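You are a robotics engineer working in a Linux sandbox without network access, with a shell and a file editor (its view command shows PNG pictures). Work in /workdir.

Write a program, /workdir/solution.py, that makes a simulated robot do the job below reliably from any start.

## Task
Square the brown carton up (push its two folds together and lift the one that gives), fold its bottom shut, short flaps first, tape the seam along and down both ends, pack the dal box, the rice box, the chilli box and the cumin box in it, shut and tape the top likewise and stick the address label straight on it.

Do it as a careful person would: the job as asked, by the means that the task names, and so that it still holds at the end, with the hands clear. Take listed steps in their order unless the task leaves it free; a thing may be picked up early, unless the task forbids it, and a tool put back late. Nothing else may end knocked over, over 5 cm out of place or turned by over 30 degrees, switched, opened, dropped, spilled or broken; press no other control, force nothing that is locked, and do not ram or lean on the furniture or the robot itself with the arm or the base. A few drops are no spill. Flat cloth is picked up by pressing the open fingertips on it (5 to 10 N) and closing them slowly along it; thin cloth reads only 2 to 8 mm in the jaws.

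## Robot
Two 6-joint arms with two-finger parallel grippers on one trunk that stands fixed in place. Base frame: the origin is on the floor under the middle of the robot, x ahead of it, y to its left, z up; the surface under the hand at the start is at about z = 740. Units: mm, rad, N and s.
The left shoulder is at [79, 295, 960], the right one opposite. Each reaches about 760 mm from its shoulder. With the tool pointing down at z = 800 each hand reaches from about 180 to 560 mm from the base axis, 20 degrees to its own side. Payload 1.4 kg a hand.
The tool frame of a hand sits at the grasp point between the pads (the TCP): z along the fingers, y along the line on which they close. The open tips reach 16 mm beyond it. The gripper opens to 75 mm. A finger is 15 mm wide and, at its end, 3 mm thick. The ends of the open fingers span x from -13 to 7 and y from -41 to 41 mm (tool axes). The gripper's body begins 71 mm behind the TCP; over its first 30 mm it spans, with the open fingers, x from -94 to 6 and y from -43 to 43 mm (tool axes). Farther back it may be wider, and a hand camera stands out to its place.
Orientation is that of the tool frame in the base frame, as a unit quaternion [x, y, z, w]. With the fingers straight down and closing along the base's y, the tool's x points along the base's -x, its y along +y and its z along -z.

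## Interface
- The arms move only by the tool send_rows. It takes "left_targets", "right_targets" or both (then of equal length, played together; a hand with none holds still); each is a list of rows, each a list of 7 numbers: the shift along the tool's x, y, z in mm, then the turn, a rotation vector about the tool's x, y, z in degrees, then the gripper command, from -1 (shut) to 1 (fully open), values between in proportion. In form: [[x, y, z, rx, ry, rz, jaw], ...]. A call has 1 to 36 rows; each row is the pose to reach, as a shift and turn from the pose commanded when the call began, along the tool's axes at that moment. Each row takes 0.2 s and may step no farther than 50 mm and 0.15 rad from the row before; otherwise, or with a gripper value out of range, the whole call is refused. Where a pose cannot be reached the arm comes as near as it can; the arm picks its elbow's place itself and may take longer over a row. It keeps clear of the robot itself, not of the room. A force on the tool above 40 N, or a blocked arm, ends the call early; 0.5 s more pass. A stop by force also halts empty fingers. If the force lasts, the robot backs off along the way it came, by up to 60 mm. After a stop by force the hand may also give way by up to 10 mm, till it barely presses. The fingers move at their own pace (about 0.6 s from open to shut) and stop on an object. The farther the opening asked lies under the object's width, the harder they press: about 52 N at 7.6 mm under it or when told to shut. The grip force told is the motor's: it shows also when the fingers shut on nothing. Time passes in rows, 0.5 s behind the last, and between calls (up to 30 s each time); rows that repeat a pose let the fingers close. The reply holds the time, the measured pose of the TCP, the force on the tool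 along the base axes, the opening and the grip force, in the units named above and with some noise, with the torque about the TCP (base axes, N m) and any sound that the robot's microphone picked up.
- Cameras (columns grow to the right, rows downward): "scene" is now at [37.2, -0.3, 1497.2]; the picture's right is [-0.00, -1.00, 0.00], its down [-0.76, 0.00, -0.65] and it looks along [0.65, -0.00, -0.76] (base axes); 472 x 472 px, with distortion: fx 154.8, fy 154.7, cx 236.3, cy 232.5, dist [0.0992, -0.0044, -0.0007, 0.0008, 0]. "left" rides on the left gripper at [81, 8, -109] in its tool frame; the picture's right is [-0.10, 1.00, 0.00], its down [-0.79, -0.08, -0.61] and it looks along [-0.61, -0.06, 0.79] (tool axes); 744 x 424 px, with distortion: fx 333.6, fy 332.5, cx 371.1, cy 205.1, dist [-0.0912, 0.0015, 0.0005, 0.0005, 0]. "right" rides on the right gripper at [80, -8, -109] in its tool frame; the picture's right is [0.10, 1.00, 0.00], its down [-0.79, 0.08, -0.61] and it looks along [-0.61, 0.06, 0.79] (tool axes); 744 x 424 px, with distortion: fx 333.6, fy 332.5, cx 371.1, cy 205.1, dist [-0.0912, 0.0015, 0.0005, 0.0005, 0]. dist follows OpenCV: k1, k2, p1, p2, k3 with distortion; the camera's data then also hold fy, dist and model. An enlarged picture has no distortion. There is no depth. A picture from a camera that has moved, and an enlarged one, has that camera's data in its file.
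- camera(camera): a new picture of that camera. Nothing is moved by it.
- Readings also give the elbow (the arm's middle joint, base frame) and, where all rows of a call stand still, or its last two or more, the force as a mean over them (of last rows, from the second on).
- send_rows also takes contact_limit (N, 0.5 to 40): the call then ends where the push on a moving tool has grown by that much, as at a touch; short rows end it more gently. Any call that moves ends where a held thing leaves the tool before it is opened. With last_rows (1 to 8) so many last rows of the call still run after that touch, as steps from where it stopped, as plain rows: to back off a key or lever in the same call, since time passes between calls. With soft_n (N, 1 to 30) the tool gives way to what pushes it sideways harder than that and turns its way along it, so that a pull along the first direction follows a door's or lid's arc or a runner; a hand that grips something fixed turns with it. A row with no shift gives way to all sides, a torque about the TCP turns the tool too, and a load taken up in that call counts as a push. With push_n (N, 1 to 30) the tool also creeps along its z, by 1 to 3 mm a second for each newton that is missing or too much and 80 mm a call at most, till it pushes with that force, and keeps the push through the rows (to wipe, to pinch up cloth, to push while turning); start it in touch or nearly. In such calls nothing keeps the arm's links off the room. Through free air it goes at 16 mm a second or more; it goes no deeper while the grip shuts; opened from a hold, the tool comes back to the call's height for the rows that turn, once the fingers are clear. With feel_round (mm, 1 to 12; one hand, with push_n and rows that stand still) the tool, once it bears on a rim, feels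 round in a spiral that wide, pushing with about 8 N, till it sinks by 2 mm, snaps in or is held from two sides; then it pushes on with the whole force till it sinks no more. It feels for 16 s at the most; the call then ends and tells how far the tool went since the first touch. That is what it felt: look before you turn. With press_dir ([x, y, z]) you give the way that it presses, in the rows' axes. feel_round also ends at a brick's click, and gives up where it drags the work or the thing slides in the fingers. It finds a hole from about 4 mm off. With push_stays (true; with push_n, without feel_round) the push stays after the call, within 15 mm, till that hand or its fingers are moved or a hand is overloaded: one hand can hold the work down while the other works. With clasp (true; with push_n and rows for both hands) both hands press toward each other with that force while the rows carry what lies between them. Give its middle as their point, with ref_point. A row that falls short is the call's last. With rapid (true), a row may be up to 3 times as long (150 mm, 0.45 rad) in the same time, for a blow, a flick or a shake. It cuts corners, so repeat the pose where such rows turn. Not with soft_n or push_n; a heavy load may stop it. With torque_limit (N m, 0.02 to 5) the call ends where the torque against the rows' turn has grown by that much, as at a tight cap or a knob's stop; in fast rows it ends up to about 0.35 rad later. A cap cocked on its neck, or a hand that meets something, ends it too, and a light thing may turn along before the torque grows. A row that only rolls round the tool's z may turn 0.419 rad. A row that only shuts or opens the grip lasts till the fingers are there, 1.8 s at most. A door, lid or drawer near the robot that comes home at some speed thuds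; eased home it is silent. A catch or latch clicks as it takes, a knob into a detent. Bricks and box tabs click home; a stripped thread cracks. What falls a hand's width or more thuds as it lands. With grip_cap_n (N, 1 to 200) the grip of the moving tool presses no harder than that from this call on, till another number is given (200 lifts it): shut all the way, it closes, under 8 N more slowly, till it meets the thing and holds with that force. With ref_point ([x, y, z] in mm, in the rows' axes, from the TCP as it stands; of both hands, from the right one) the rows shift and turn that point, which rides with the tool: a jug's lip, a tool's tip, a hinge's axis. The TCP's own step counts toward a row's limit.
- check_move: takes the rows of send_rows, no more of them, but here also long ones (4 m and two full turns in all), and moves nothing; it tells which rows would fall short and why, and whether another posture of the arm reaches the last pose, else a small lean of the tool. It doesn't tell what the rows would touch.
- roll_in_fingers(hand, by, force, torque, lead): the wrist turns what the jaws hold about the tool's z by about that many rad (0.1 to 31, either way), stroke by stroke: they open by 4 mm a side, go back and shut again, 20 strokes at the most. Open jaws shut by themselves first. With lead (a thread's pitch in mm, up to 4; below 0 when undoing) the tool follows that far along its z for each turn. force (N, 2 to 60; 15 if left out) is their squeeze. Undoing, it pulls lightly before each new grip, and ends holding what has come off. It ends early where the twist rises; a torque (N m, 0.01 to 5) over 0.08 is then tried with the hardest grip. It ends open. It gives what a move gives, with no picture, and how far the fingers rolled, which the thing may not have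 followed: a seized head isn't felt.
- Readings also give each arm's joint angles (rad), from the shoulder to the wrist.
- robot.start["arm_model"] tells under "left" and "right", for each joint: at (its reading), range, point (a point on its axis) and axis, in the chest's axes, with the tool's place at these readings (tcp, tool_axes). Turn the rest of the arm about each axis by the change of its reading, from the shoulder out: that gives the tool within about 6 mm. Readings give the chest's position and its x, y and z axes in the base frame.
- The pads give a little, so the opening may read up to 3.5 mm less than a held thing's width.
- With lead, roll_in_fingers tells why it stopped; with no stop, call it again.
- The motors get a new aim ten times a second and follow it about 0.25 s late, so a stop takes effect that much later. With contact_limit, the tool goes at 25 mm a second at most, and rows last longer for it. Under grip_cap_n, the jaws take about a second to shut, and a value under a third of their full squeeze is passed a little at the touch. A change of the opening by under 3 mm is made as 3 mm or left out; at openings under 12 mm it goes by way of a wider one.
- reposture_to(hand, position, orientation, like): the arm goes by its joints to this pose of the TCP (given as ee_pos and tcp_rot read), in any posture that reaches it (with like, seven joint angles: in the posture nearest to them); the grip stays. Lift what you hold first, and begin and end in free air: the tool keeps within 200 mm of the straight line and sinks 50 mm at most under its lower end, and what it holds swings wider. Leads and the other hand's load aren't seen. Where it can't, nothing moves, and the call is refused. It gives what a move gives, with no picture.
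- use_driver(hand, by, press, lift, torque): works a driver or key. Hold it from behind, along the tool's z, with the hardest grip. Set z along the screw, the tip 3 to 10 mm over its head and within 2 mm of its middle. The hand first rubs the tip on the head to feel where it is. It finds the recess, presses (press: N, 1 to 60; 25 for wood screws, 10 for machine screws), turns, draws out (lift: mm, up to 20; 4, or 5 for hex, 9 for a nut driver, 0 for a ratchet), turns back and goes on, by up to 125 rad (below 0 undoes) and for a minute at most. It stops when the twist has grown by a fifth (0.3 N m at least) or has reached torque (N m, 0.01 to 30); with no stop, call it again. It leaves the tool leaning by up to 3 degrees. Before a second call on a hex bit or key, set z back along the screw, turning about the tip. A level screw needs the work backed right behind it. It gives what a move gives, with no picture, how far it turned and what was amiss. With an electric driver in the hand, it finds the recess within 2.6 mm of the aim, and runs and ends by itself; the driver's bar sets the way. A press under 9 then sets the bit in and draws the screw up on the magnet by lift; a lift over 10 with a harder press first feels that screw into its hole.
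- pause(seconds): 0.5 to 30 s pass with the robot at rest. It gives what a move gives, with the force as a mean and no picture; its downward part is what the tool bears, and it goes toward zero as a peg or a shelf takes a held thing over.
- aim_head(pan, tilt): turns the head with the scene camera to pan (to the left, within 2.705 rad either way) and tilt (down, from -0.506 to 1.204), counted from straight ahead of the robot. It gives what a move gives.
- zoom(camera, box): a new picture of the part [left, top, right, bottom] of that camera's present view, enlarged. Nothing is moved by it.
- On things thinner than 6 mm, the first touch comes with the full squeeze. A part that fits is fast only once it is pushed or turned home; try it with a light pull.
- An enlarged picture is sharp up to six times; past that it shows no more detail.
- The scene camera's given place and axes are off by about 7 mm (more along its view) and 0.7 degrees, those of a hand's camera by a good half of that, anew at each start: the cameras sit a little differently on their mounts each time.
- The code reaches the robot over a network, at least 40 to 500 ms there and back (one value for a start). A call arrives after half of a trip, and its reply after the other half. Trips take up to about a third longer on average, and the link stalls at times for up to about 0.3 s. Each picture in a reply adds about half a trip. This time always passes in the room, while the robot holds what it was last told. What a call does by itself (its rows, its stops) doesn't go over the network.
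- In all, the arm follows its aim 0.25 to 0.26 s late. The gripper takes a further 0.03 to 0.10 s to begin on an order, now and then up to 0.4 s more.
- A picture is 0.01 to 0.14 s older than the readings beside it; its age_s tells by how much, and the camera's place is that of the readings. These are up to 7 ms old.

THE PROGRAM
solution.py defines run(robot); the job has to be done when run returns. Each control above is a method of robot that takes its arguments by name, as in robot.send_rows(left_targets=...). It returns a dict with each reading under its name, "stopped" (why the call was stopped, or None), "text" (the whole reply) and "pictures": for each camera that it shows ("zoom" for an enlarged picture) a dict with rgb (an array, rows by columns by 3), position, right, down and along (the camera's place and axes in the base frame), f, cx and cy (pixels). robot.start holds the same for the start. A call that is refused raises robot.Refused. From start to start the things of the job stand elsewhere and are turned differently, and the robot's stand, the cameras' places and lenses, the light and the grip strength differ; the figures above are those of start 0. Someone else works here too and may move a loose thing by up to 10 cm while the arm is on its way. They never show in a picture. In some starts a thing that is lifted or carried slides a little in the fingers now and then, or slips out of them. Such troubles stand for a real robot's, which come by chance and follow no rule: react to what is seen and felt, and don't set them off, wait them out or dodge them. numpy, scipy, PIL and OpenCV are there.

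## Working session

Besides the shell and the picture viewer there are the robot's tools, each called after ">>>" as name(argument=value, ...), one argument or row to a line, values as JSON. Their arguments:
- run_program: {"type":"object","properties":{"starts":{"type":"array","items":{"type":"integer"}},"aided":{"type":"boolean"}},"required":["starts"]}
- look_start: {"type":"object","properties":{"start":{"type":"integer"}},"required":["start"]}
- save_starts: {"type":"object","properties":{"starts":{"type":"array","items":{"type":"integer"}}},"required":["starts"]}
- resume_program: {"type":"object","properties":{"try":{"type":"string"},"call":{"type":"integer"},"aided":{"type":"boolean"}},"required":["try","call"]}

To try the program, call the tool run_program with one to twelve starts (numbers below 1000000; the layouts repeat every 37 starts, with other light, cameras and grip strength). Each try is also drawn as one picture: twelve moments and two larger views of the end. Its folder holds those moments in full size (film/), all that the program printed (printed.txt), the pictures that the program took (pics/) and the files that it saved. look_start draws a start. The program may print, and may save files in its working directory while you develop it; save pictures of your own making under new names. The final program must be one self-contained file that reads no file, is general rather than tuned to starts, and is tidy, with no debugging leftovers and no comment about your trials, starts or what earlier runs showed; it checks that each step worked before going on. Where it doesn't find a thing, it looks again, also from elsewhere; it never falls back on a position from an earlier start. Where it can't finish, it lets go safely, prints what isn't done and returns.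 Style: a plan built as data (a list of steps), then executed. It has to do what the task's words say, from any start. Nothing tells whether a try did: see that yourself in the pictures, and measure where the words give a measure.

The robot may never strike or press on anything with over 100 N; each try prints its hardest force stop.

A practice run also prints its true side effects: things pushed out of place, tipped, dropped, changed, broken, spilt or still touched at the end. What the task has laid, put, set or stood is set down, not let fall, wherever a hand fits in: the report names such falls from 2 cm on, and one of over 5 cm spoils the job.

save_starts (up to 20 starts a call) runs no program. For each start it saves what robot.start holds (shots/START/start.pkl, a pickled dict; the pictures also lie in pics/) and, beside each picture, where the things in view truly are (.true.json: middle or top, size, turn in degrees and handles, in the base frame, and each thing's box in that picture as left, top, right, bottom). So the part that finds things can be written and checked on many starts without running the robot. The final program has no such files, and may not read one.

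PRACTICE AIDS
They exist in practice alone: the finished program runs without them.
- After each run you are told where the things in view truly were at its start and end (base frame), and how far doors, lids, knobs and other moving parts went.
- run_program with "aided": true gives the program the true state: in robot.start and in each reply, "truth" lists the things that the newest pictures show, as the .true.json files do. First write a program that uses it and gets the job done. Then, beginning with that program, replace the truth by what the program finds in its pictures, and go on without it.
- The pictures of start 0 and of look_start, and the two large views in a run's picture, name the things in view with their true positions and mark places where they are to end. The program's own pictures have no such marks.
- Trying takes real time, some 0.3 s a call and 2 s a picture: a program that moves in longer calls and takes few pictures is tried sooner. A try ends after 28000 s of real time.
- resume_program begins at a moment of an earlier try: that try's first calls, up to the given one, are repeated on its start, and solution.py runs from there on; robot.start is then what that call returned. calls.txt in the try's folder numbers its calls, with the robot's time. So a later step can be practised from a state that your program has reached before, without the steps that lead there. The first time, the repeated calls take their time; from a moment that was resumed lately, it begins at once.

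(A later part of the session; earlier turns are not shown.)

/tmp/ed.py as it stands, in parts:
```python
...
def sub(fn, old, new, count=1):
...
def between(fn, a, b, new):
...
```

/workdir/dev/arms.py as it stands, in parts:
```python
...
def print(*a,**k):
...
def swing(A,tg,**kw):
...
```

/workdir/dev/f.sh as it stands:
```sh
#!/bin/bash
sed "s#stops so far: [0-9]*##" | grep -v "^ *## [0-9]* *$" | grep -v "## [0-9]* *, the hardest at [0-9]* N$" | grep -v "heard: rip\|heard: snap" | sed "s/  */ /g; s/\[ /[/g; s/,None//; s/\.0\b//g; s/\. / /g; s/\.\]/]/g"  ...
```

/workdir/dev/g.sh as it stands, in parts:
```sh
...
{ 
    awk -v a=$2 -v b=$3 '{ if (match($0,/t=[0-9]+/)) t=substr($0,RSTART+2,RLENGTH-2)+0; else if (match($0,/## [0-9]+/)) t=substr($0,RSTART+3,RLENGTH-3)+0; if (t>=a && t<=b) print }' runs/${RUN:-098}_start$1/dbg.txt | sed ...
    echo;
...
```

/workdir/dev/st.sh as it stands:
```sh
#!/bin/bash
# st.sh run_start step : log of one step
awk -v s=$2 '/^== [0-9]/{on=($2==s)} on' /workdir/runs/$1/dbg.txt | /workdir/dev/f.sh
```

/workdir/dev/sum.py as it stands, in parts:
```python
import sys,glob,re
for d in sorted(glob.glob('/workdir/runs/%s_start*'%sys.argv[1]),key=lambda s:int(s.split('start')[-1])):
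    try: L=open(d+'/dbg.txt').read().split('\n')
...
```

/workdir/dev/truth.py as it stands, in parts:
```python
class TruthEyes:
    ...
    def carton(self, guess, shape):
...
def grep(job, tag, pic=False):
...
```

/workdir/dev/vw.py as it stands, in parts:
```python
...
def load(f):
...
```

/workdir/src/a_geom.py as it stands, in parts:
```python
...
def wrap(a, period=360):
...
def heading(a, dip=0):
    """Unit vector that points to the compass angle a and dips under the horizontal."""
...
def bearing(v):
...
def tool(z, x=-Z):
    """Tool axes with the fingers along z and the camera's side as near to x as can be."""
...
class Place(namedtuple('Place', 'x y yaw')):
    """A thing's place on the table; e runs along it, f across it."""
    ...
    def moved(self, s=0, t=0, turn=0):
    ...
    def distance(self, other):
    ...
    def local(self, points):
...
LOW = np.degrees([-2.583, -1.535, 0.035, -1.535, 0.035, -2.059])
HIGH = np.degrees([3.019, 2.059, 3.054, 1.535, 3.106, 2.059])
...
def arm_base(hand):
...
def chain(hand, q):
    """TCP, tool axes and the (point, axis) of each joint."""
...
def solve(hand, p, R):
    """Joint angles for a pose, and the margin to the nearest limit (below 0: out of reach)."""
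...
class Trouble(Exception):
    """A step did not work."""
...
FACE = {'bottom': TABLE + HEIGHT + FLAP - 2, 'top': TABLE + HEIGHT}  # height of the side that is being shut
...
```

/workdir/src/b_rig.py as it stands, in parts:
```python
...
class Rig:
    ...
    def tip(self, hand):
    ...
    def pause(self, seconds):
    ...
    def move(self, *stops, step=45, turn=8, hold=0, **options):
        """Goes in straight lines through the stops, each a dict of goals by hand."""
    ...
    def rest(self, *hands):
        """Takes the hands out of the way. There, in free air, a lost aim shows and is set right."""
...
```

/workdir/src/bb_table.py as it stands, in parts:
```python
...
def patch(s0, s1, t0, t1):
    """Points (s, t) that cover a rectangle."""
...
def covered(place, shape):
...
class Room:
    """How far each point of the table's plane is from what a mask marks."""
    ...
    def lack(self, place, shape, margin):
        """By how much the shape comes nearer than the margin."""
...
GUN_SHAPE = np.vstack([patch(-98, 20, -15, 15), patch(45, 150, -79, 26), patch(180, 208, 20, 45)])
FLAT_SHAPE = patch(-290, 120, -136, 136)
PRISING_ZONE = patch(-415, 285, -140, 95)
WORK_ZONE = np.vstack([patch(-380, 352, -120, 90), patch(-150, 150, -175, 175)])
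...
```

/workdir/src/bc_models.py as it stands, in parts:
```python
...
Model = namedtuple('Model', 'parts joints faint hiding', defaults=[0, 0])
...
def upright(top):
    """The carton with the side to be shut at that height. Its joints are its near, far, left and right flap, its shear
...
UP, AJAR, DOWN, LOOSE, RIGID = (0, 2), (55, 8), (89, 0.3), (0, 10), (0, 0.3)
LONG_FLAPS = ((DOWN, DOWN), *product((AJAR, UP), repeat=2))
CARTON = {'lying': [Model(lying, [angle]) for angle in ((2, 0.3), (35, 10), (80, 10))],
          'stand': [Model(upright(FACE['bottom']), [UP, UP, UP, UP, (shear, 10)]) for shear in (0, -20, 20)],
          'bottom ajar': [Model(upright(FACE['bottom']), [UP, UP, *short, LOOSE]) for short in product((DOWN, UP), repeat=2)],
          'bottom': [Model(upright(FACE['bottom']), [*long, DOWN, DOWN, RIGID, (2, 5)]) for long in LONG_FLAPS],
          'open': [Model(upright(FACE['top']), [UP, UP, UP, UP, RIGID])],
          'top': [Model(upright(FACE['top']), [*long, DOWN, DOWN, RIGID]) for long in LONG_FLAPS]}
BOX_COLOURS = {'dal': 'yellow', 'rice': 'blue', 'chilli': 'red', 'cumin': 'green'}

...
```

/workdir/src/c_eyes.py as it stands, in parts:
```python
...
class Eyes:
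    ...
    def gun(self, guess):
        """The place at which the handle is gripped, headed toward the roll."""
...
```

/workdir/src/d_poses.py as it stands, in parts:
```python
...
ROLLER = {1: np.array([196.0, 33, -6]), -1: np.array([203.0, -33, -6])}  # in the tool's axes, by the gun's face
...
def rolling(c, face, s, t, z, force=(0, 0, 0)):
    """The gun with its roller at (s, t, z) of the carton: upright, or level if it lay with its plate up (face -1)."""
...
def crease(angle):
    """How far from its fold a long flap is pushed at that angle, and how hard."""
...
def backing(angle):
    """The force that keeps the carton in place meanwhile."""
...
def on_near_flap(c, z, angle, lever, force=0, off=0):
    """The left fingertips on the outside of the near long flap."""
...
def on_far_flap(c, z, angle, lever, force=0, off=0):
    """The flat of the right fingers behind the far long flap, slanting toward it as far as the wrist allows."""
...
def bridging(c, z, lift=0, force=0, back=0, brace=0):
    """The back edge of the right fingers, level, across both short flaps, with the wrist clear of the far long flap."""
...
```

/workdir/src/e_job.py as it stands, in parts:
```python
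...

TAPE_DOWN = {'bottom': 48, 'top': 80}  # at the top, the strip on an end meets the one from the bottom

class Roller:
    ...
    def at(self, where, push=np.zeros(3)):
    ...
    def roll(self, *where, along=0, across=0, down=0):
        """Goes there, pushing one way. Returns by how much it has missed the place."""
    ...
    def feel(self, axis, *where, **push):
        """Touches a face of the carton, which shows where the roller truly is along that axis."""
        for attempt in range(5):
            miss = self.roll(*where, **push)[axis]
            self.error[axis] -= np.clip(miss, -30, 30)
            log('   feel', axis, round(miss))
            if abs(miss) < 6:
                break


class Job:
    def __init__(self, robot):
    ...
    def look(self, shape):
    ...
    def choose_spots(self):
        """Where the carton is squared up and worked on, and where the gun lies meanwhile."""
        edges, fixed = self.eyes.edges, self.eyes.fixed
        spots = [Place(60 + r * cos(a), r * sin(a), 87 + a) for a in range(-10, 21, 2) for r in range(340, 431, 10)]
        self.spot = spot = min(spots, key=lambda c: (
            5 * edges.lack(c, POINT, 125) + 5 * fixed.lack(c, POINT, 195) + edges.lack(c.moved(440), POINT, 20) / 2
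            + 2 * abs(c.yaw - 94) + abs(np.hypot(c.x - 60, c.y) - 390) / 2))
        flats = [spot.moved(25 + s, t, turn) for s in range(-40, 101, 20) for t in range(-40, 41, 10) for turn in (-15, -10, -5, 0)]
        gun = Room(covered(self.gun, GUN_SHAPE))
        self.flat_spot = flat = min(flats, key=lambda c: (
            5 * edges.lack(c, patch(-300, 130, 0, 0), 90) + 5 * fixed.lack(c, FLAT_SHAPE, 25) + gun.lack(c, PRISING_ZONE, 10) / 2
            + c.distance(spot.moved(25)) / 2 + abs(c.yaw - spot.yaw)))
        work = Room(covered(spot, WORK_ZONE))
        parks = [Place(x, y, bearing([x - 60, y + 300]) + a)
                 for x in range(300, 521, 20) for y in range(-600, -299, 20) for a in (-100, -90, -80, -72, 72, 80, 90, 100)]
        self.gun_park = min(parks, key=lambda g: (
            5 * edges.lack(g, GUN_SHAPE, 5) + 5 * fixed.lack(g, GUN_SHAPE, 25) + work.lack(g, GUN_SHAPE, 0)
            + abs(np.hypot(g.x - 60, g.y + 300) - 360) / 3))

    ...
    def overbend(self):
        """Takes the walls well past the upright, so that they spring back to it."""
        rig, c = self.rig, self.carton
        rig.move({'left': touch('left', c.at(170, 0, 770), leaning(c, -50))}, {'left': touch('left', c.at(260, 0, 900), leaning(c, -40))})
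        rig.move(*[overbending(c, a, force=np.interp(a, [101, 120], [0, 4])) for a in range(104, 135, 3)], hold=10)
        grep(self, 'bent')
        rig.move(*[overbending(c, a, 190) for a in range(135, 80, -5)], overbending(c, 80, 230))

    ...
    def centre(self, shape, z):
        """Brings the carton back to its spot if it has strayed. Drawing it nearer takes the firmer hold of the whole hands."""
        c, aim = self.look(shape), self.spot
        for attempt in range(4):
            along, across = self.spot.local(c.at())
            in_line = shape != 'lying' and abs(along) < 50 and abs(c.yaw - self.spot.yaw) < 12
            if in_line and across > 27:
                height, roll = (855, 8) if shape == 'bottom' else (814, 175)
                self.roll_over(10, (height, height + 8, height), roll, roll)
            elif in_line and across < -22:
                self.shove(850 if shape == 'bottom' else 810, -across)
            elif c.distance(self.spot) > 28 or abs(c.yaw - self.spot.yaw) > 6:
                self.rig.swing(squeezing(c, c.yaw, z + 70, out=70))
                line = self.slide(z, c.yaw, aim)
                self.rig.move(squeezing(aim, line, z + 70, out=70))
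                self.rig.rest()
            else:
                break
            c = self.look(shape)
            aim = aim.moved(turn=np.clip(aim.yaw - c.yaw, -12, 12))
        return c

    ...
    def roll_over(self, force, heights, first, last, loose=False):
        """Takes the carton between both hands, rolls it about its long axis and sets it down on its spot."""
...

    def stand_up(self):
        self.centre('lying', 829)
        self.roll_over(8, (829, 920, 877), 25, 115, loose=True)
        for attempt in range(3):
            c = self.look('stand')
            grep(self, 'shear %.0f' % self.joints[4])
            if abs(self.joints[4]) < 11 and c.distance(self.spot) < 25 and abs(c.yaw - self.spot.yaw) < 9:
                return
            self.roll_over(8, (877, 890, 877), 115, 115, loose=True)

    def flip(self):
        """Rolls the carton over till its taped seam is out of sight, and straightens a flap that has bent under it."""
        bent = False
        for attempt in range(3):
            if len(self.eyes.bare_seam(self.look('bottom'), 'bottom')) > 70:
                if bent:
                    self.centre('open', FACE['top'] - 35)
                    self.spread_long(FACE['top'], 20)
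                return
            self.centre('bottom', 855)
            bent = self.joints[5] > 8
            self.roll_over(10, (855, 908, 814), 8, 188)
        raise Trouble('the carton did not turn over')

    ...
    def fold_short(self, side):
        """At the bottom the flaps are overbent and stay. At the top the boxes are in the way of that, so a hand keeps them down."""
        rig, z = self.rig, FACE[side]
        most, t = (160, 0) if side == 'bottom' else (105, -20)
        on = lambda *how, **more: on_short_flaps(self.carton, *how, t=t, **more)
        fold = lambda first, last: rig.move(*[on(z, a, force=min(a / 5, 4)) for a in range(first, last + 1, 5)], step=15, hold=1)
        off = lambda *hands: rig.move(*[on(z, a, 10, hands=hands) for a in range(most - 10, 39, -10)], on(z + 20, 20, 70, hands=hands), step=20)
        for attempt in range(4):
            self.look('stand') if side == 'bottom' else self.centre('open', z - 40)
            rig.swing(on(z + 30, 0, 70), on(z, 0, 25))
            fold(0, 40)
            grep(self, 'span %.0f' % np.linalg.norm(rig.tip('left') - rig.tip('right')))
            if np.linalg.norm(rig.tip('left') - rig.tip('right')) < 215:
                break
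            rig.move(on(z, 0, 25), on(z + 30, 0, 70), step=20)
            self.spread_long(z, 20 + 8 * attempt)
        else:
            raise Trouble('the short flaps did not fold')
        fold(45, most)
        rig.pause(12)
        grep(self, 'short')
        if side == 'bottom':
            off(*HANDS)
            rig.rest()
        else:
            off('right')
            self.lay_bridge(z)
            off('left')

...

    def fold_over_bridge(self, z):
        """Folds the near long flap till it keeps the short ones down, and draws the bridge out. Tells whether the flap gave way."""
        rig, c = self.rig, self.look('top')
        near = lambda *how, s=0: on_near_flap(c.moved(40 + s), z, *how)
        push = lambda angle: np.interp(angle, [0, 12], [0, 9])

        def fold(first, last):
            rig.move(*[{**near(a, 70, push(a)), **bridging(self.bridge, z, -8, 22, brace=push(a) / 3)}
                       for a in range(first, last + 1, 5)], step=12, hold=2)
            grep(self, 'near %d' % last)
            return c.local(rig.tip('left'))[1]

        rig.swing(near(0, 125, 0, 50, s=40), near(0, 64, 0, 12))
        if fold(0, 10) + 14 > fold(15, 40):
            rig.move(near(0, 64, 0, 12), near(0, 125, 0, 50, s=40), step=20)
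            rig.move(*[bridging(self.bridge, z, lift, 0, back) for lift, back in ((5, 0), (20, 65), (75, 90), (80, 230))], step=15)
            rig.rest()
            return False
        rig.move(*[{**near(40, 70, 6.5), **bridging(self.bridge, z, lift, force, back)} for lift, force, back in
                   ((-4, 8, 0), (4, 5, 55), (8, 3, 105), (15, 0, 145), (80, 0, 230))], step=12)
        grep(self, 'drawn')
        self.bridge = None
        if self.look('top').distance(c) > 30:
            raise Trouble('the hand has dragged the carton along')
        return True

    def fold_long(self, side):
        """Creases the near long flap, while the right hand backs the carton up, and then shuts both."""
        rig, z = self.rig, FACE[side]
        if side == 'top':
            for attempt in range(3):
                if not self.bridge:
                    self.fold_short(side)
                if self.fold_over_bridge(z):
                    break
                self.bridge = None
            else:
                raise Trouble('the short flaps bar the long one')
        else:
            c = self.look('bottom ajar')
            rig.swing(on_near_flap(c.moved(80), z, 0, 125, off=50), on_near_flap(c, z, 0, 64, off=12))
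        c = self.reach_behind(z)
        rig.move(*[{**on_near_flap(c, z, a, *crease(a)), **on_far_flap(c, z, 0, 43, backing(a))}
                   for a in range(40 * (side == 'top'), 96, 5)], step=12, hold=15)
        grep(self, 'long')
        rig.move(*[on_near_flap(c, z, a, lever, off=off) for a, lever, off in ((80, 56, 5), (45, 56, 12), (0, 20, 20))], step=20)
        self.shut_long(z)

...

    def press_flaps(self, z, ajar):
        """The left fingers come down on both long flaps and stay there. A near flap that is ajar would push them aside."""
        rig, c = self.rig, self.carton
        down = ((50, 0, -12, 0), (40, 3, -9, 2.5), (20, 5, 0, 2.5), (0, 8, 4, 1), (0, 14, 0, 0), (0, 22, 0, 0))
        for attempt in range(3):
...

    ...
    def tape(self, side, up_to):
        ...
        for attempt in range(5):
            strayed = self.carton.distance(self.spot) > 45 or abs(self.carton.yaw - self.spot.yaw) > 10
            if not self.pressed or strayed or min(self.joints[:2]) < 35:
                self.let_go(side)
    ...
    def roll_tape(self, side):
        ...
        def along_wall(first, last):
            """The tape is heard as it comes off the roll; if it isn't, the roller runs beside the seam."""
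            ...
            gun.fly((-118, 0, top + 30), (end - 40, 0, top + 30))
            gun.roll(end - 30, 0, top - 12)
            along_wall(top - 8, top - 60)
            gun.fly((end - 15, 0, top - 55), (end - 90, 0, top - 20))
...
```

```bash
cd /workdir; for r in 098_start29 098_start36 098_start32; do echo "-- $r"; W=165 dev/st.sh $r 18 | grep -v "^ search\|?eye" | head -11; done
```

```text
-- 098_start29
== 18 fold the long flaps of the top call 624 t=1367
near 10 t=1374 l tip[380 1 919] e[-19 -7 -12] F[-5 -1 0] g0 | r tip[464 33 814] e[70 41 90] F[2 -4 19] g0 i:([445,-32,748],79) ltf:102.4 rtf:106.9 ftf:9.1
near 40 t=1376 l tip[412 -5 904] e[-6 -18 18] F[-5 0 4] g0 | r tip[464 34 815] e[74 41 90] F[2 -5 18] g0 i:([445,-32,748],79) ltf:102.5 rtf:106.9 ftf:37.5
drawn t=1384 l tip[412 -8 908] e[-3 -15 16] F[-3 1 3] g0 | r tip[441 -178 949] e[1 2 -2] F[1 0 0] g0 i:([451,-41,748],76) lw:87.8 rtf:81.7 ftf:30.7
long t=1400 l tip[423 -63 846] e[54 -52 68] F[0 -1 12] g0 | r tip[555 -77 888] e[13 -5 0] F[4 -2 1] g0 i:([450,-88,748],78) btf:3
 ## 1410 stopped in row 25 (right hand): the force on the tool passed its limit
>> Trouble: a move ended early: stopped in row 25 (right hand): the force on the tool passed its limit at 50 N (the readings are from after the stop); the commanded 
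 !! resync right [-1 6 2]
>> Trouble: cannot find the carton
>> Trouble: cannot find the carton
== GAVE UP
-- 098_start36
== 18 fold the long flaps of the top call 430 t=1118
near 10 t=1126 l tip[371 39 918] e[-17 -10 -11] F[-5 0 0] g0 | r tip[450 92 819] e[62 50 101] F[4 -3 18] g0 i:([443,20,748],90) ltf:104 rtf:106.9 ftf:11.9
near 40 t=1129 l tip[401 39 902] e[-6 -21 16] F[-4 -1 3] g0 | r tip[450 92 819] e[65 50 101] F[4 -3 20] g0 i:([443,20,748],90) ltf:104 rtf:106.9 ftf:41.5
drawn t=1136 l tip[405 38 906] e[0 -14 15] F[-2 1 2] g0 | r tip[464 -125 948] e[-1 2 -2] F[4 0 -1] g0 i:([459,8,748],83) ltf:87.6 rtf:81.6 ftf:27.2
 ## 1150 stopped in row 21 (left hand): the force on the tool passed its limit 
>> Trouble: a move ended early: stopped in row 21 (left hand): the force on the tool passed its limit at 40 N (the readings are from after the stop); the commanded p
 !! resync right [8 -7 -2]
 !! resync left [3 0 14]
 moved carton [459 10 83] [476 -28 91]
lag [5 -4 0] t=1187 l tip[444 149 801] e[7 27 -12] F[1 7 0] g0 | r tip[443 -88 804] e[8 -37 -20] F[0 -9 -1] g0 i:([469,24,748],85) lw:87.7 rtf:87.4 ftf:43.1
span 172 t=1206 l tip[457 115 895] e[12 8 10] F[0 4 1] g0 | r tip[435 -55 884] e[4 -5 1] F[1 -4 1] g0 i:([445,1,748],75) lw:87.7 rtf:87.4 ftf:50.5
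-- 098_start32
== 18 fold the long flaps of the top call 443 t=978
near 10 t=986 l tip[384 41 915] e[-20 -12 -14] F[-6 0 -1] g0 | r tip[468 97 823] e[66 48 109] F[2 -2 20] g0 i:([456,29,748],92) ltf:100.2 rtf:106.9 ftf:12.5
near 40 t=988 l tip[414 41 899] e[-8 -23 14] F[-6 -1 4] g0 | r tip[468 97 823] e[68 48 109] F[2 -3 20] g0 i:([456,29,748],92) ltf:100.7 rtf:106.9 ftf:42.8
drawn t=995 l tip[419 41 903] e[-1 -15 12] F[-2 0 2] g0 | r tip[483 -121 948] e[0 1 -2] F[1 0 0] g0 i:([474,17,748],84) ltf:86.2 rtf:83.6 ftf:28.9
long t=1011 l tip[449 -3 848] e[58 -36 70] F[-2 2 16] g0 | r tip[571 -8 890] e[3 -1 2] F[-2 0 1] g0 i:([479,12,748],86)
far t=1024 l tip[382 -3 828] e[0 0 -1] F[0 0 0] g0 | r tip[520 -7 858] e[61 19 85] F[5 0 10] g0 i:([475,11,748],84) ftf:73 btf:82.6
held t=1036 l tip[474 71 842] e[48 -40 92] F[0 0 20] g70 | r tip[517 -8 853] e[58 18 81] F[3 0 11] g0 i:([472,10,748],83)
shut t=1042 l tip[474 71 843] e[48 -40 92] F[0 0 20] g70 i:([472,10,748],83)
```

```bash
cd /workdir; grep -n "stopped in row" -A2 runs/098_start36/dbg.txt | cut -c1-420 | head -8; ls runs/098_start36 | head -20; grep -n "^45[0-9]\|^44[5-9]" runs/098_start36/calls.txt | cut -c1-150 | head -16; sed -n 1,44p dev/real.py | cut -c1-200
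```

```text
6:  ## 65 stopped in row 3 (left hand): the held thing left the tool; the comman
7-   ?eye chilli box None hand (85, 45, 60) [666.  95.  17.] err [ 2.  3. -8.]
8-== 2 square the carton up call 104 t=206
--
125:  ## 1150 stopped in row 21 (left hand): the force on the tool passed its limit 
126:>> Trouble: a move ended early: stopped in row 21 (left hand): the force on the tool passed its limit at 40 N (the readings are from after the stop); the commanded pose is now the measured one
127-  !! resync right [ 8. -7. -2.]
128-  !! resync left [ 3.  0. 14.]
calls.txt
dbg.txt
err.txt
film
film.png
looks.pkl
pics
printed.txt
rooms.pkl
solution.py
state2.pkl
445:445 1163.8 s send_rows
446:446 1165.8 s send_rows
447:447 1167.1 s send_rows
448:448 1172.8 s send_rows
449:449 1173.8 s reposture_to
450:450 1174.3 s zoom
451:451 1179.6 s send_rows
452:452 1180.9 s send_rows
453:453 1184.2 s send_rows
454:454 1186.9 s send_rows
455:455 1189.5 s send_rows
456:456 1190.8 s send_rows
457:457 1195.1 s send_rows
458:458 1195.5 s zoom
459:459 1203.0 s send_rows
def record(rig, name, info):
    pic = dict(list(rig.state['pictures'].values())[0]); pic['rgb'] = cv2.imencode('.png', pic['rgb'])[1]; E = JOB[0].eyes
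    with open('looks.pkl', 'ab') as f: pickle.dump(dict(name=name, info=info, pic=pic, truth={t['name']: t for t in rig.state.get('truth', [])}, time=rig.state['time'], poses={h: rig.pose(h) for h in 
def truth_place(rig, what, yaw, shape=None):
    t = T(rig, {'carton': 'brown carton inside', 'tape gun': 'red tape gun', 'label': 'address label'}.get(what, what))
    if t is None: return None
    if what == 'carton':
        p = Place(*t['top'][:2], yaw + wrap(t['yaw'] - yaw, 180)); return p.moved(t=44.5) if shape == 'lying' else p
    if what == 'tape gun': return Place(*t['centre'][:2], yaw + wrap(t['yaw'] - yaw)).moved(*((-55, 17) if t['tilt'] < 90 else (-62, -17)))
    return Place(*t['centre'][:2], yaw + wrap(t['yaw'] + 90 * (what == 'label') - yaw, 180))
def compare(rig, what, place, note, shape=None, tol=7):
    tol += 8 * what.endswith('box')
    tp = place and truth_place(rig, what, place.yaw, shape); e = np.r_[tp.local(place.at()), place.yaw - tp.yaw].round() if tp else None
    with open('err.txt', 'a') as f: builtins.print(round(rig.state['time']), what, shape, note, place and np.round(place), e, file=f)
    if place is None or tp and (np.abs(e) > [tol, tol, 3]).any(): log('   ?eye', what, shape, note, place and np.round(place), 'err', e)
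def patch_eyes():
    find, cm, bb, gb, cal, srch = Eyes.find, Eyes.carton, Eyes.box_below, Eyes.gun_below, Eyes.calibrate, Eyes.searches
    def f(self, what, finder, guess, *a):
        m = find(self, what, finder, guess, *a); shape = getattr(self, '_shape', None) if what == 'carton' else None
        record(self.rig, what, ('scene', guess and tuple(guess), shape))
        if self.fix.any(): compare(self.rig, what, m.place, '%.2f %s' % (m.score, m.joints[1:] if isinstance(m.joints, Box) else np.round(m.joints)), shape)
        if guess and m.place.distance(guess) > 30: log('   moved', what, np.round(guess), np.round(m.place))
        return m
    def c(self, guess, shape): self._shape = shape; return cm(self, guess, shape)
    def b(self, name, guess):
        p = bb(self, name, guess); record(self.rig, name + ' box', ('left', tuple(guess), None)); compare(self.rig, name + ' box', p[0], 'hand %s' % str(p[1] and p[1][1:]), tol=14); return p
    def g(self, guess, spread):
        p = gb(self, guess, spread); record(self.rig, 'tape gun', ('right', tuple(guess), None)); compare(self.rig, 'tape gun', p, 'hand%d rise %d' % (spread, self.gun_rise), tol=14 + spread); return 
    def k(self): cal(self); log('   fix', self.fix.round(2))
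    def s(self, z, hand):
        for n, v in enumerate(srch(self, z, hand)):
            if n or JOB[0].spot: log('   search', n, z, hand)
            yield v
    Eyes.find, Eyes.carton, Eyes.box_below, Eyes.gun_below, Eyes.calibrate, Eyes.searches = f, c, b, g, k, s
patch_eyes()
def gun_true(rig):
    t = T(rig, 'red tape gun')
    if t is None or 'handles' not in t: return None
    p, R = rig.pose('right'); F = JOB[0].eyes.gun_face; u0, w0 = R[:, 0], -F * R[:, 2]; G0 = np.column_stack([u0, np.cross(u0, w0), w0]); c = np.array(t['centre'], float)
    def f(x):
        G = Rotation.from_rotvec(x).as_matrix() @ G0
        return np.r_[G @ [-93.5, 17, 0] - (t['handles'][0] - c), 1.5 * (np.degrees(np.arccos(G[2, 2])) - t['tilt']), (G[:2, 0] @ [-sin(t['yaw']), cos(t['yaw'])]) * 90, x * 2]
    G = Rotation.from_rotvec(least_squares(f, np.zeros(3)).x).as_matrix() @ G0
    return c + G @ [141, 50, 0], p + R @ ROLLER[F]
```

```bash
cd /workdir; cat > /tmp/t1.py <<'E'
exec(open('dev/cal.py').read())
z=FACE['top']
for c in (Place(459,10,83),Place(451,-41,76),Place(474,17,84),Place(440,40,92)):
    print(c)
    for sh in (0,40):
        out=[]
        for a in (40,60,80,95):
            g=on_near_flap(c.moved(sh),z,a,*crease(a))['left']; q,m=solve('left',g.p,g.R); out.append((a,np.round(q).astype(int).tolist(),round(m)))
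        print(' L',sh,out[0],out[-1])
    for sh in (0,25,40):
        g=on_far_flap(c.moved(sh),z,0,43,7.5)['right']; q,m=solve('right',g.p,g.R)
        print(' R',sh,np.round(q),round(m,1),'slant',round(-g.R[:,2]@c.f,2))
E
python3 /tmp/t1.py; sed -n '/^def loaded/,/^def touch/p' src/a_geom.py
```

```text
Place(x=459, y=10, yaw=83)
 L 0 (40, [36, 12, 132, -22, 81, -8], 43) (95, [37, 29, 116, 10, 80, -10], 59)
 L 40 (40, [30, 9, 136, -22, 76, -11], 39) (95, [32, 25, 121, 9, 77, -14], 54)
 R 0 [ 13.  69.  71. -31.   4.  75.] 1.5 slant 0.29
 R 25 [ 16.  72.  63. -27.   4.  75.] 1.6 slant 0.33
 R 40 [ 17.  76.  55. -22.   4.  75.] 1.5 slant 0.35
Place(x=451, y=-41, yaw=76)
 L 0 (40, [40, 17, 126, -21, 79, -9], 49) (95, [42, 34, 109, 13, 79, -12], 66)
 L 40 (40, [35, 14, 129, -21, 74, -13], 46) (95, [37, 31, 113, 12, 76, -16], 62)
 R 0 [  6.  61.  87. -38.   4.  74.] 1.5 slant 0.29
 R 25 [  9.  64.  81. -36.   4.  75.] 1.5 slant 0.34
 R 40 [ 11.  66.  77. -35.   4.  76.] 1.6 slant 0.36
Place(x=474, y=17, yaw=84)
 L 0 (40, [34, 14, 130, -22, 81, -9], 45) (95, [35, 31, 114, 11, 80, -11], 61)
 L 40 (40, [28, 10, 134, -22, 75, -12], 41) (95, [30, 27, 118, 10, 77, -15], 57)
 R 0 [ 14.  73.  60. -25.   4.  74.] 1.5 slant 0.28
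 R 25 [ 16.  78.  50. -20.   4.  75.] 1.5 slant 0.32
 R 40 [ 18.  81.  43. -17.   4.  75.] 1.5 slant 0.35
Place(x=440, y=40, yaw=92)
 L 0 (40, [39, 7, 139, -24, 91, -2], 36) (95, [38, 23, 125, 6, 86, -4], 50)
 L 40 (40, [33, 1, 144, -24, 86, -5], 31) (95, [33, 19, 130, 5, 83, -7], 44)
 R 0 [ 18.  71.  64. -26.   4.  74.] 1.5 slant 0.22
 R 25 [ 20.  75.  56. -22.   4.  74.] 1.5 slant 0.26
 R 40 [ 22.  78.  51. -20.   4.  75.] 1.5 slant 0.29
def loaded(hand, p, R, loads, gap=None):
    """The command that keeps the soft arm at (p, R) while it exerts the (force, point) loads."""
    q, margin = solve(hand, p, R)
    p0, R0, joints = chain(hand, q)
    torque = np.array([sum(np.cross(at - point, force) @ axis for force, at in loads) for point, axis in joints])
    p1, R1, _ = chain(hand, np.clip(q + np.degrees(torque / STIFFNESS), LOW + 1.5, HIGH - 1.5))
    return Goal(p1, R1, gap)


def touch(hand, tip, R, force=(0, 0, 0), gap=None):
```

```bash
cd /workdir; W=175 dev/st.sh 098_start26 17 | grep -v "^ search\|?eye" | tail -5; W=175 dev/st.sh 098_start26 18 | grep -v "^ search\|?eye" | head -6; echo; W=175 dev/st.sh 098_start32 17 | tail -3; grep -n "def rep" -A16 dev/dbg.py | cut -c1-220
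```

```text
span 169 t=1205 l tip[392 119 897] e[11 5 10] F[1 4 3] g0 | r tip[392 -50 897] e[10 -3 12] F[0 -3 4] g0 i:([408,33,748],91) ltf:32.9 rtf:35.7
short t=1221 l tip[390 94 834] e[11 -11 17] F[-1 -1 4] g0 | r tip[393 -28 834] e[15 12 21] F[-1 2 4] g0 i:([408,33,748],91) ltf:99.2 rtf:106.4
between t=1233 l tip[390 93 834] e[11 -11 17] F[0 -1 4] g0 | r tip[430 43 861] e[3 4 11] F[-1 0 1] g0 i:([408,33,748],91) ltf:73 rtf:106.5
slid t=1236 l tip[390 93 834] e[11 -11 17] F[-1 0 4] g0 | r tip[429 101 855] e[4 -3 4] F[-2 -2 2] g0 i:([408,33,748],91) ltf:80 rtf:106.5
bridge t=1243 l tip[390 94 834] e[11 -11 17] F[0 -1 4] g0 | r tip[423 103 819] e[52 52 97] F[-1 -4 18] g0 i:([408,33,748],91) ltf:100.3 rtf:106.9
== 18 fold the long flaps of the top call 548 t=1247
near 10 t=1256 l tip[353 65 919] e[-4 5 -9] F[-4 3 -1] g0 | r tip[412 99 819] e[57 47 99] F[1 -6 20] g0 i:([433,29,748],120) ltf:98.9 rtf:106.9
near 40 t=1258 l tip[376 70 892] e[0 -1 6] F[-7 6 6] g0 | r tip[412 99 819] e[60 47 99] F[4 -6 19] g0 i:([433,29,748],120) ltf:99 rtf:106.9
drawn t=1265 l tip[373 64 891] e[-1 1 0] F[-2 2 1] g0 | r tip[435 -112 948] e[1 1 -2] F[1 1 0] g0 i:([424,-17,748],111) ltf:60 rtf:63.9
 moved carton [411 34 90] [426 -16 111]
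>> Trouble: the hand has dragged the carton along

between t=964 l tip[434 89 830] e[11 -8 15] F[-1 0 3] g0 | r tip[477 36 862] e[3 4 12] F[0 0 1] g0 i:([456,29,748],92) ltf:78.3 rtf:106.1
slid t=966 l tip[434 89 830] e[11 -8 15] F[-1 -1 2] g0 | r tip[475 96 856] e[2 -2 5] F[-3 -1 1] g0 i:([456,29,748],92) ltf:82.5 rtf:106.1
bridge t=974 l tip[433 90 829] e[10 -7 14] F[0 0 3] g0 | r tip[470 98 824] e[52 49 109] F[1 -2 20] g0 i:([456,29,748],92) ltf:99.5 rtf:106.9
17:def rep(rig, tag='', hands=HANDS):
18-    o = []
19-    for h in hands:
20-        p, R = rig.pose(h)
21-        if np.linalg.norm(p - REST[h].p) < 30: continue
22-        o.append('%s tip%s e%s F%s g%.0f' % (h[0], rig.tip(h).round().astype(int), (p - rig.aim[h].p).round().astype(int), np.round(rig.state[h + '_contact_force']).astype(int), rig.gap(h)))
23-    log('%s t=%.0f' % (tag, rig.state['time']), ' | '.join(o), cstate(rig))
24-_send, _call = Rig.send, Rig.call
25-def send(self, rows, options):
26-    for h in rows[0]:
27-        ms = [solve(h, *r[h][:2]) for r in rows]; k = int(np.argmin([m[1] for m in ms]))
28-        if ms[k][1] < 0.3: log('  !! reach', h, k, len(rows), rows[k][h].p.round(), ms[k][0].round(), round(ms[k][1], 1), [f.name + ':%d' % f.lineno for f in traceback.extract_stack()[-5:-2]])
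29-    try: _send(self, rows, options)
30-    finally: save_state(self)
31-def call(self, name, **a):
32-    if name == 'reposture_to': log('  !! resync', a['hand'], (self.pose(a['hand'])[0] - REST[a['hand']].p).round())
33-    r = _call(self, name, **a); NCALL[0] += 1
```

```bash
cd /workdir; W=170 dev/st.sh 098_start8 10 | sed -E 's/l tip[^|]*\| r tip/r/' | head -22; grep -h -m1 "blocked" runs/098_start8/printed.txt | cut -c1-400; echo; W=170 dev/st.sh 098_start8 7 | sed -E 's/l tip[^|]*\| r tip/r/' | grep -A1 "^wall\|^feel" | head -8
```

```text
== 10 tape the other end and half of the bottom call 313 t=749
 feel 2 15
 feel 2 -1
touch t=788 r[441 -47 1164] e[-1 1 -9] F[-2 -1 -3] g22 i:([413,20,921],93) rbf:92.9
 roller true [-65 11] 941 err [10 -21 -23]
 feel 1 -14
 feel 1 -5
side t=797 r[542 -18 1123] e[3 1 -27] F[3 1 -3] g22 i:([409,20,921],93) rbf:92.9 btf:3.4
 roller true [-41 115] 897 err [10 -19 -26]
 feel 0 21
 feel 0 3
feel t=810 r[426 -112 1119] e[3 -24 -54] F[0 -4 -4] g22 i:([412,20,921],93) rbf:92.9
 roller true [-133 -6] 892 err [10 -25 -27]
wall t=812 r[427 -108 1097] e[7 -38 -63] F[1 -7 -4] g22 i:([413,20,921],93) rbf:92.9
 roller true [-132 -5] 870 err [11 -29 -27]
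>> Trouble: a move ended early: stopped in row 9 (right hand): the arm was blocked; the commanded pose is now the measured one
 !! resync right [22 16 -28]
 !! resync left [-11 -3 12]
held t=862 l tip[410 79 924] e[57 -34 86] F[0 0 19] g70 i:([413,20,921],93) rbf:92.9
 moved tape gun [360 -500 -114] [401 -457 246]
 feel 2 14
 feel 2 -1

feel t=564 r[445 -114 1123] e[5 -25 -52] F[0 -6 -3] g22 i:([424,26,921],-84) lw:87.8 rbf:93.2 ftf:2.7
 roller true [-141 -7] 891 err [10 -26 -32]
wall t=565 r[446 -109 1097] e[9 -39 -62] F[0 -8 -2] g22 i:([424,26,921],-84) lw:87.8 rbf:93.2 ftf:2.7
 roller true [-140 -5] 866 err [11 -29 -32]
wall t=569 r[448 -107 1155] e[10 -35 -71] F[0 -7 -5] g22 i:([425,26,921],-84) lw:87.8 rbf:93.2 ftf:2.5
 roller true [-139 -8] 924 err [11 -28 -31]
```

```bash
cd /workdir; cp -r src src_bak7; cat dev/ed.py; cat dev/full.py | cut -c1-200; cat > /tmp/e1.py <<'E'
exec(open('dev/ed.py').read())
J='src/e_job.py'
# 1 feeder
sub(J,"""        edges, fixed = self.eyes.edges, self.eyes.fixed
""","""        edges, fixed, feeder = self.eyes.edges, self.eyes.fixed, Room(covered(self.label, FEEDER_SHAPE))
""")
sub(J,"""            + 2 * abs(c.yaw - 94) +""","""            + 3 * feeder.lack(c, WORK_ZONE, 20) + 2 * abs(c.yaw - 94) +""")
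sub(J,"""            + c.distance(spot.moved(25)) / 2 +""","""            + 5 * feeder.lack(c, PRISING_ZONE, 15) + c.distance(spot.moved(25)) / 2 +""")
sub('src/bb_table.py',"FLAT_SHAPE =","FEEDER_SHAPE = patch(-60, 70, -55, 55)\nFLAT_SHAPE =")
E
python3 /tmp/e1.py; cat > /tmp/t2.py <<'E'
exec(open('dev/cal.py').read())
import glob,pickle
for r in sorted(glob.glob('runs/098_start*')+glob.glob('runs/091_start*')):
    rooms=pickle.load(open(r+'/rooms.pkl','rb')); 
    if r.endswith('098_start33'): print(type(rooms), [type(x) for x in rooms] if not isinstance(rooms,dict) else rooms.keys())
E
python3 /tmp/t2.py; grep -n "rooms.pkl\|state2.pkl" dev/*.py | cut -c1-260
```

```text
import re
def sub(fn, old, new, count=1):
    s = open(fn).read(); assert old in s, old[:60]; open(fn, 'w').write(s.replace(old, new, count))
def between(fn, a, b, new):
    s = open(fn).read(); i = s.index(a); j = s.index(b, i + 1); open(fn, 'w').write(s[:i] + new + s[j:])
print = lambda *a: log('>>', *a)
def run(robot):
    job = Job(robot); restore(job); first = getattr(job, 'step', 0) + (0 if not hasattr(job, 'done') else job.done)
    if 'FIRSTSTEP'.isdigit(): first = int('FIRSTSTEP')
    for k, (what, step, *args) in list(enumerate(PLAN))[first:LAST if LAST > 0 else first - LAST]:
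        job.step, job.done = k, 0
        log('==', k, what, 'call', NCALL[0], 't=%.0f' % job.rig.state['time'])
        if not work(job, step, args):
            work(job, Job.back_off, []); log('== GAVE UP'); return
        if k == 0: log('== spot', np.round(job.spot), 'flat', np.round(job.flat_spot), 'park', np.round(job.gun_park))
        job.done = 1; job.rig.pause(0.5); save_state(job.rig)
    log('== END', 't=%.0f' % job.rig.state['time'])
LAST = int('LASTSTEP')
<class 'tuple'> [<class 'numpy.ndarray'>, <class 'numpy.ndarray'>, <class 'dict'>]
dev/dbg.py:42:    if JOB[0].spot is not None and not os.path.exists('rooms.pkl'): pickle.dump((E.edges.free, E.fixed.free, E.wide), open('rooms.pkl', 'wb'))
dev/dbg.py:44:    with open('state2.pkl', 'ab') as f: pickle.dump((rig.state['time'], key(rig.state), pack(rig.aim), pack(d), pack(e)), f)
dev/dbg.py:65:    for fn in glob.glob('/workdir/runs/%s/state2.pkl' % mine):
dev/dry2.py:58:        fn='/workdir/runs/%s/state2.pkl'%r
dev/e22.py:3:    e = list(states('/workdir/runs/064_start7/state2.pkl'))[-1]; vars(job).update(unpack(e[3]))
dev/e22.py:4:    job.edges, job.fixed = Room.__new__(Room), Room.__new__(Room); job.edges.free, job.fixed.free = pickle.load(open('/workdir/runs/064_start7/rooms.pkl', 'rb'))
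dev/st.py:3:with open(f'/workdir/runs/{sys.argv[1]}/state2.pkl','rb') as f:
```

```bash
cd /workdir; cat > dev/spots.py <<'E'
exec(open('dev/cal.py').read())
import glob,pickle,sys,re
for r in sorted(sum((glob.glob('runs/%s_start*'%n) for n in sys.argv[1:]),[])):
    job=Job.__new__(Job); job.eyes=Eyes(None); E=job.eyes; E.edges,E.fixed=Room.__new__(Room),Room.__new__(Room)
    E.edges.free,E.fixed.free=pickle.load(open(r+'/rooms.pkl','rb'))[:2]
    txt=open(r+'/err.txt').read()
    g=lambda w: Place(*map(float,re.search(w+r'[^\n]*?\] \[([^\]]*)\]',txt).group(1).split())) 
    try:
        lab=[l for l in txt.splitlines() if ' label ' in l][0]; gun=[l for l in txt.splitlines() if ' tape gun ' in l][0]
        P=lambda l: Place(*map(float,re.findall(r'\[([^\]]*)\]',l)[-2].split()))
        L=P(lab); job.label=L._replace(yaw=bearing(L.at()-arm_base('right'))+wrap(L.yaw-bearing(L.at()-arm_base('right')),180)); job.gun=P(gun)
    except Exception as e: print(r,'?',e); continue
    job.choose_spots(); old=re.search('== spot.*',open(r+'/dbg.txt').read()).group(0)
    fe=Room(covered(job.label,FEEDER_SHAPE))
    print(r[5:],'lab',np.round(job.label).astype(int),'spot',np.round(job.spot).astype(int),'flat',np.round(job.flat_spot).astype(int),'lack',round(fe.lack(job.flat_spot,PRISING_ZONE,15)),round(fe.lack(job.spot,WORK_ZONE,20)),'| old',re.sub(r'\. *',' ',re.sub(r'\[ *','[',old[8:old.index('park')])))
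E
python3 dev/spots.py 098 2>&1 | tr -s ' '
```

```text
098_start25 lab [ 754 -385 1] spot [449 27 91] flat [449 52 91] lack 0 0 | old [449 27 91 ] flat [449 52 91 ] 
098_start26 lab [ 603 -258 8] spot [408 37 93] flat [407 62 93] lack 0 0 | old [408 37 93 ] flat [407 62 93 ] 
098_start28 lab [ 758 -370 -3] spot [449 27 91] flat [449 52 91] lack 0 0 | old [449 27 91 ] flat [449 52 91 ] 
098_start29 lab [ 672 -423 -16] spot [449 -27 83] flat [452 -2 83] lack 0 0 | old [449 -27 83 ] flat [452 -2 83 ] 
098_start31 lab [ 632 -342 0] spot [449 27 91] flat [449 52 91] lack 0 0 | old [448 41 93 ] flat [447 66 93 ] 
098_start32 lab [ 765 -413 20] spot [449 27 91] flat [448 72 91] lack 0 0 | old [449 27 91 ] flat [448 72 91 ] 
098_start33 lab [ 585 -343 0] spot [449 -27 83] flat [445 19 83] lack 0 0 | old [448 41 93 ] flat [447 66 93 ] 
098_start35 lab [ 583 -245 0] spot [420 13 89] flat [420 38 84] lack 0 0 | old [448 41 93 ] flat [443 126 93 ] 
098_start36 lab [ 706 -423 -4] spot [449 27 91] flat [449 52 91] lack 0 0 | old [449 27 91 ] flat [449 52 91 ] 
098_start8 lab [ 670 -423 -15] spot [419 25 91] flat [419 50 91] lack 0 0 | old [419 25 91 ] flat [419 50 91 ] 
```

```bash
cd /workdir; cat > /tmp/e2.py <<'E'
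exec(open('dev/ed.py').read())
J='src/e_job.py'
sub(J,"5 * feeder.lack(c, PRISING_ZONE, 15) + c.distance","5 * feeder.lack(c, PRISING_ZONE, 15) + 5 * feeder.lack(c, FLAT_SHAPE, 20)\n            + c.distance")
# models
sub('src/bc_models.py',"BOX_COLOURS =","CARTON['top ajar'] = CARTON['open'] + [Model(upright(FACE['top']), [UP, UP, AJAR, AJAR, RIGID])] + CARTON['top']\nBOX_COLOURS =")
sub('src/bc_models.py',"LONG_FLAPS = ((DOWN, DOWN), *product((AJAR, UP), repeat=2))","LONG_FLAPS = ((DOWN, DOWN), (AJAR, DOWN), *product((AJAR, UP), repeat=2))")
# overbend creep
sub(J,"""for a in range(104, 135, 3)], hold=10)
""","""for a in range(104, 135, 3)])
        rig.pause(20)
""")
# stand up
between(J,"    def stand_up(self):","    def flip(self):",'''    def stand_up(self):
        self.centre('lying', 829)
        self.roll_over(8, (829, 920, 877), 25, 115, loose=True)

    def true_up(self):
        """Takes the skew out of the standing carton, whose short flaps would catch on the long ones."""
        for attempt in range(3):
            self.centre('stand', 880)
            grep(self, 'shear %.0f' % self.joints[4])
            if abs(self.joints[4]) < 11 or attempt == 2:
                return
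            self.roll_over(8, (877, 890, 877), 115, 115, loose=True)

''')
sub(J,"in_line = shape != 'lying' and","in_line = shape not in ('lying', 'stand') and")
sub(J,"self.look('stand') if side == 'bottom' else self.centre('open', z - 40)","self.true_up() if side == 'bottom' else self.centre('top ajar', z - 40)")
# long flaps
between(J,"    def fold_over_bridge(self, z):","    def press_flaps(self, z, ajar):",'''    def fold_over_bridge(self, z):
        """Folds the near long flap till it keeps the short ones down, and draws the bridge out. Tells whether the flap gave way."""
        rig, c = self.rig, self.look('top')
        near = lambda *how, s=0: on_near_flap(c.moved(LOADED + s), z, *how)
        push = lambda angle: np.interp(angle, [0, 12], [0, 9])

        def fold(first, last):
            rig.move(*[{**near(a, 70, push(a)), **bridging(self.bridge, z, -8, 22, brace=push(a) / 3)}
                       for a in range(first, last + 1, 5)], step=12, hold=2)
            grep(self, 'near %d' % last)
            if abs(self.look('top').yaw - c.yaw) > 10:
                raise Trouble('the carton has turned under the hand')
            return self.carton.local(rig.tip('left'))[1]

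        rig.swing(near(0, 125, 0, 50, s=40), near(0, 64, 0, 12))
        if fold(0, 10) + 14 > fold(15, 40):
            rig.move(near(0, 64, 0, 12), near(0, 125, 0, 50, s=40), step=20)
            rig.move(*[bridging(self.bridge, z, lift, 0, back) for lift, back in ((5, 0), (20, 65), (75, 90), (80, 230))], step=15)
            rig.rest()
            return False
        rig.move(*[{**near(40, 70, 5.5), **bridging(self.bridge, z, lift, force, back)} for lift, force, back in
                   ((-4, 8, 0), (4, 5, 55), (8, 3, 105), (15, 0, 145), (80, 0, 230))], step=12)
        grep(self, 'drawn')
        if self.look('top').distance(c) > 35:
            raise Trouble('the hand has dragged the carton along')
        return True

    def trap_short(self, z):
        """Has the near long flap of the top keep the short ones down. Returns the angle at which the left hand holds it."""
        for attempt in range(3):
            if not self.bridge:
                c = self.centre('top ajar', z - 40).moved(LOADED)
                if self.joints[0] > 32:
                    self.rig.swing(on_near_flap(c.moved(40), z, 0, 125, off=50), on_near_flap(c, z, 30, 64, off=12))
                    return 40
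                self.fold_short('top')
            gave, self.bridge = self.fold_over_bridge(z), None
            if gave:
                return 40
        raise Trouble('the short flaps bar the long one')

    def fold_long(self, side):
        """Creases the near long flap, while the right hand backs the carton up, and then shuts both."""
        rig, z, first, along = self.rig, FACE[side], 0, LOADED * (side == 'top')
        if side == 'top':
            first = self.trap_short(z)
        else:
            c = self.look('bottom ajar')
            rig.swing(on_near_flap(c.moved(80), z, 0, 125, off=50), on_near_flap(c, z, 0, 64, off=12))
        c = self.reach_behind(z, along)
        rig.move(*[{**on_near_flap(c, z, a, *crease(a)), **on_far_flap(c, z, 0, 43, backing(a))} for a in range(first, 96, 5)], step=12, hold=15)
        grep(self, 'long')
        rig.move(*[{**on_near_flap(c, z, a, lever, off=off), **on_far_flap(c, z, 0, 43, off=22)}
                   for a, lever, off in ((80, 56, 5), (45, 56, 12), (0, 20, 25))], step=20)
        self.shut_long(side, 0)

    def reach_behind(self, z, along):
        """The right fingers go behind the far long flap, that far along it."""
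        far = lambda s, lever, off: on_far_flap(self.carton.moved(s), z, 0, lever, off=off)
        self.rig.swing(far(-160, 85, 25), far(-120, 45, 25))
        self.rig.move(far(-60, 45, 24), far(along - 10, 45, 22), far(along, 45, 8), step=25, hold=1)
        return self.carton.moved(along)

    def shut_long(self, side, along):
        """The right hand folds the far long flap, while the left backs the carton up and then holds both flaps down."""
        rig, z, c = self.rig, FACE[side], self.look(side).moved(along)
        rig.move(*[{**on_near_flap(c, z, 0, -16, off=near), **on_far_flap(c, z, 0, 45, off=far)} for near, far in ((25, 22), (15, 8))], step=20)
        rig.move(*[{**on_near_flap(c, z, 0, -16, backing(a)), **on_far_flap(c, z, a, *crease(a))} for a in range(0, 96, 5)], step=12, hold=15)
        grep(self, 'far')
        rig.move(on_near_flap(c, z, 0, -10, off=25), on_near_flap(c.moved(60), z, 0, 80, off=50))
        self.look(side)
        self.press_flaps(z, 1)
        rig.move(on_far_flap(c, z, 90, 56, off=10), on_far_flap(c.moved(-120), z, 80, 56, off=50))
        rig.rest('right')
        grep(self, 'shut', True)

''')
sub(J,"""            self.reach_behind(z)
            self.shut_long(z)
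""","""            self.reach_behind(z, -35)
            self.shut_long(side, -35)
""")
sub(J,"TAPE_DOWN =","LOADED = 60  # by how much the hands work nearer the heavy end of the packed carton\nTAPE_DOWN =")
sub(J,"""            strayed = self.carton.distance(self.spot) > 45 or abs(self.carton.yaw - self.spot.yaw) > 10
            if not self.pressed or strayed or""","""            strayed = self.carton.distance(self.spot) > 50 or abs(self.carton.yaw - self.spot.yaw) > 13
            if not self.pressed or strayed or abs(self.carton.local(self.rig.tip('left'))[1]) > 24 or""")
sub(J,"""            gun.roll(end - 30, 0, top - 12)
            along_wall(top - 8, top - 60)""","""            gun.roll(end - 30, 0, top - 22)
            along_wall(top - 18, top - 62)""")
sub(J,"""            if abs(miss) < 6:
                break
""","""            if abs(miss) < 6:
                return
        if abs(miss) > 25:
            raise Trouble('the roller does not meet the carton where it should')
""")
E
python3 /tmp/e2.py; python3 dev/spots.py 098 2>&1 | tr -s ' ' | grep "start3[35]\|start26"; cat > /tmp/t3.py <<'E'
exec(open('dev/cal.py').read())
for side in ('bottom','top'):
  top=FACE[side]
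  for c in (Place(413,20,93),Place(449,27,91),Place(480,10,78),Place(400,30,104),Place(440,70,100),Place(490,0,90),Place(449,-60,75)):
    o=[]
    for face in (1,-1):
        ms=[]
        for w in ((-45,0,top+70),(-25,146,top-30),(-164,0,top-30),(-134,0,top-58),(14,0,top+12),(-230,0,top+70),(0,0,top+110)):
            g=rolling(c,face,*w)['right']; R=tool(c.f, heading(c.yaw, 87 if face > 0 else 34) * [-face, -face, 1]); q,m=solve('right',c.at(*w)-R@ROLLER[face],R); ms.append(round(m))
        o.append(ms)
    print(side,tuple(c),o)
c=Place(413,20,93); top=FACE['bottom']
for z in (top-58,top-4):
    R=tool(c.f, heading(c.yaw, 87) * [-1,-1,1]); q,m=solve('right',c.at(-134,0,z)-R@ROLLER[1],R); print(np.round(q),[np.round(p).tolist() for p,a in chain('right',q)[2][2:5]])
print(LOW,HIGH)
E
python3 /tmp/t3.py
```

```text
098_start26 lab [ 603 -258 8] spot [408 37 93] flat [407 62 83] lack 0 0 | old [408 37 93 ] flat [407 62 93 ] 
098_start33 lab [ 585 -343 0] spot [449 -27 83] flat [457 37 83] lack 0 0 | old [448 41 93 ] flat [447 66 93 ] 
098_start35 lab [ 583 -245 0] spot [420 13 89] flat [420 38 74] lack 0 0 | old [448 41 93 ] flat [443 126 93 ] 
bottom (413, 20, 93) [[39, 52, 34, 32, 33, 54, 35], [37, 38, 17, 12, 29, 39, 48]]
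bottom (449, 27, 91) [[41, 50, 40, 38, 35, 57, 36], [41, 40, 21, 17, 35, 41, 53]]
bottom (480, 10, 78) [[28, 42, 40, 36, 24, 51, 25], [40, 38, 13, 10, 37, 33, 40]]
bottom (400, 30, 104) [[53, 60, 37, 33, 45, 58, 47], [41, 40, 29, 23, 32, 51, 50]]
bottom (440, 70, 100) [[48, 39, 45, 43, 42, 63, 39], [47, 43, 31, 26, 41, 50, 58]]
bottom (490, 0, 90) [[47, 42, 44, 42, 41, 62, 41], [46, 42, 29, 25, 39, 48, 56]]
bottom (449, -60, 75) [[28, 44, 31, 29, 23, 50, 24], [32, 36, 8, 3, 25, 32, 44]]
top (413, 20, 93) [[39, 42, 21, 21, 33, 34, 35], [21, 18, 2, -12, 18, 24, 31]]
top (449, 27, 91) [[41, 46, 27, 24, 35, 38, 36], [26, 22, 4, -8, 22, 27, 36]]
top (480, 10, 78) [[28, 42, 29, 25, 24, 37, 25], [25, 20, 0, -15, 22, 16, 37]]
top (400, 30, 104) [[49, 42, 24, 22, 45, 39, 47], [26, 22, 8, -3, 21, 38, 33]]
top (440, 70, 100) [[48, 50, 33, 25, 42, 45, 43], [33, 27, 9, -1, 23, 37, 42]]
top (490, 0, 90) [[47, 49, 32, 25, 41, 43, 42], [32, 26, 8, -2, 23, 35, 40]]
top (449, -60, 75) [[28, 40, 16, 16, 23, 30, 24], [15, 13, -5, -28, 13, 14, 27]]
[ 38. -15. 143. -38. 125.  -3.] [[21.0, -330.0, 1215.0], [203.0, -188.0, 1112.0], [261.0, -143.0, 1112.0]]
[ 38. -19. 133. -24. 125.  -3.] [[7.0, -342.0, 1209.0], [203.0, -188.0, 1166.0], [261.0, -143.0, 1166.0]]
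[-147.99  -87.95    2.01  -87.95    2.01 -117.97] [172.98 117.97 174.98  87.95 177.96 117.97]
```

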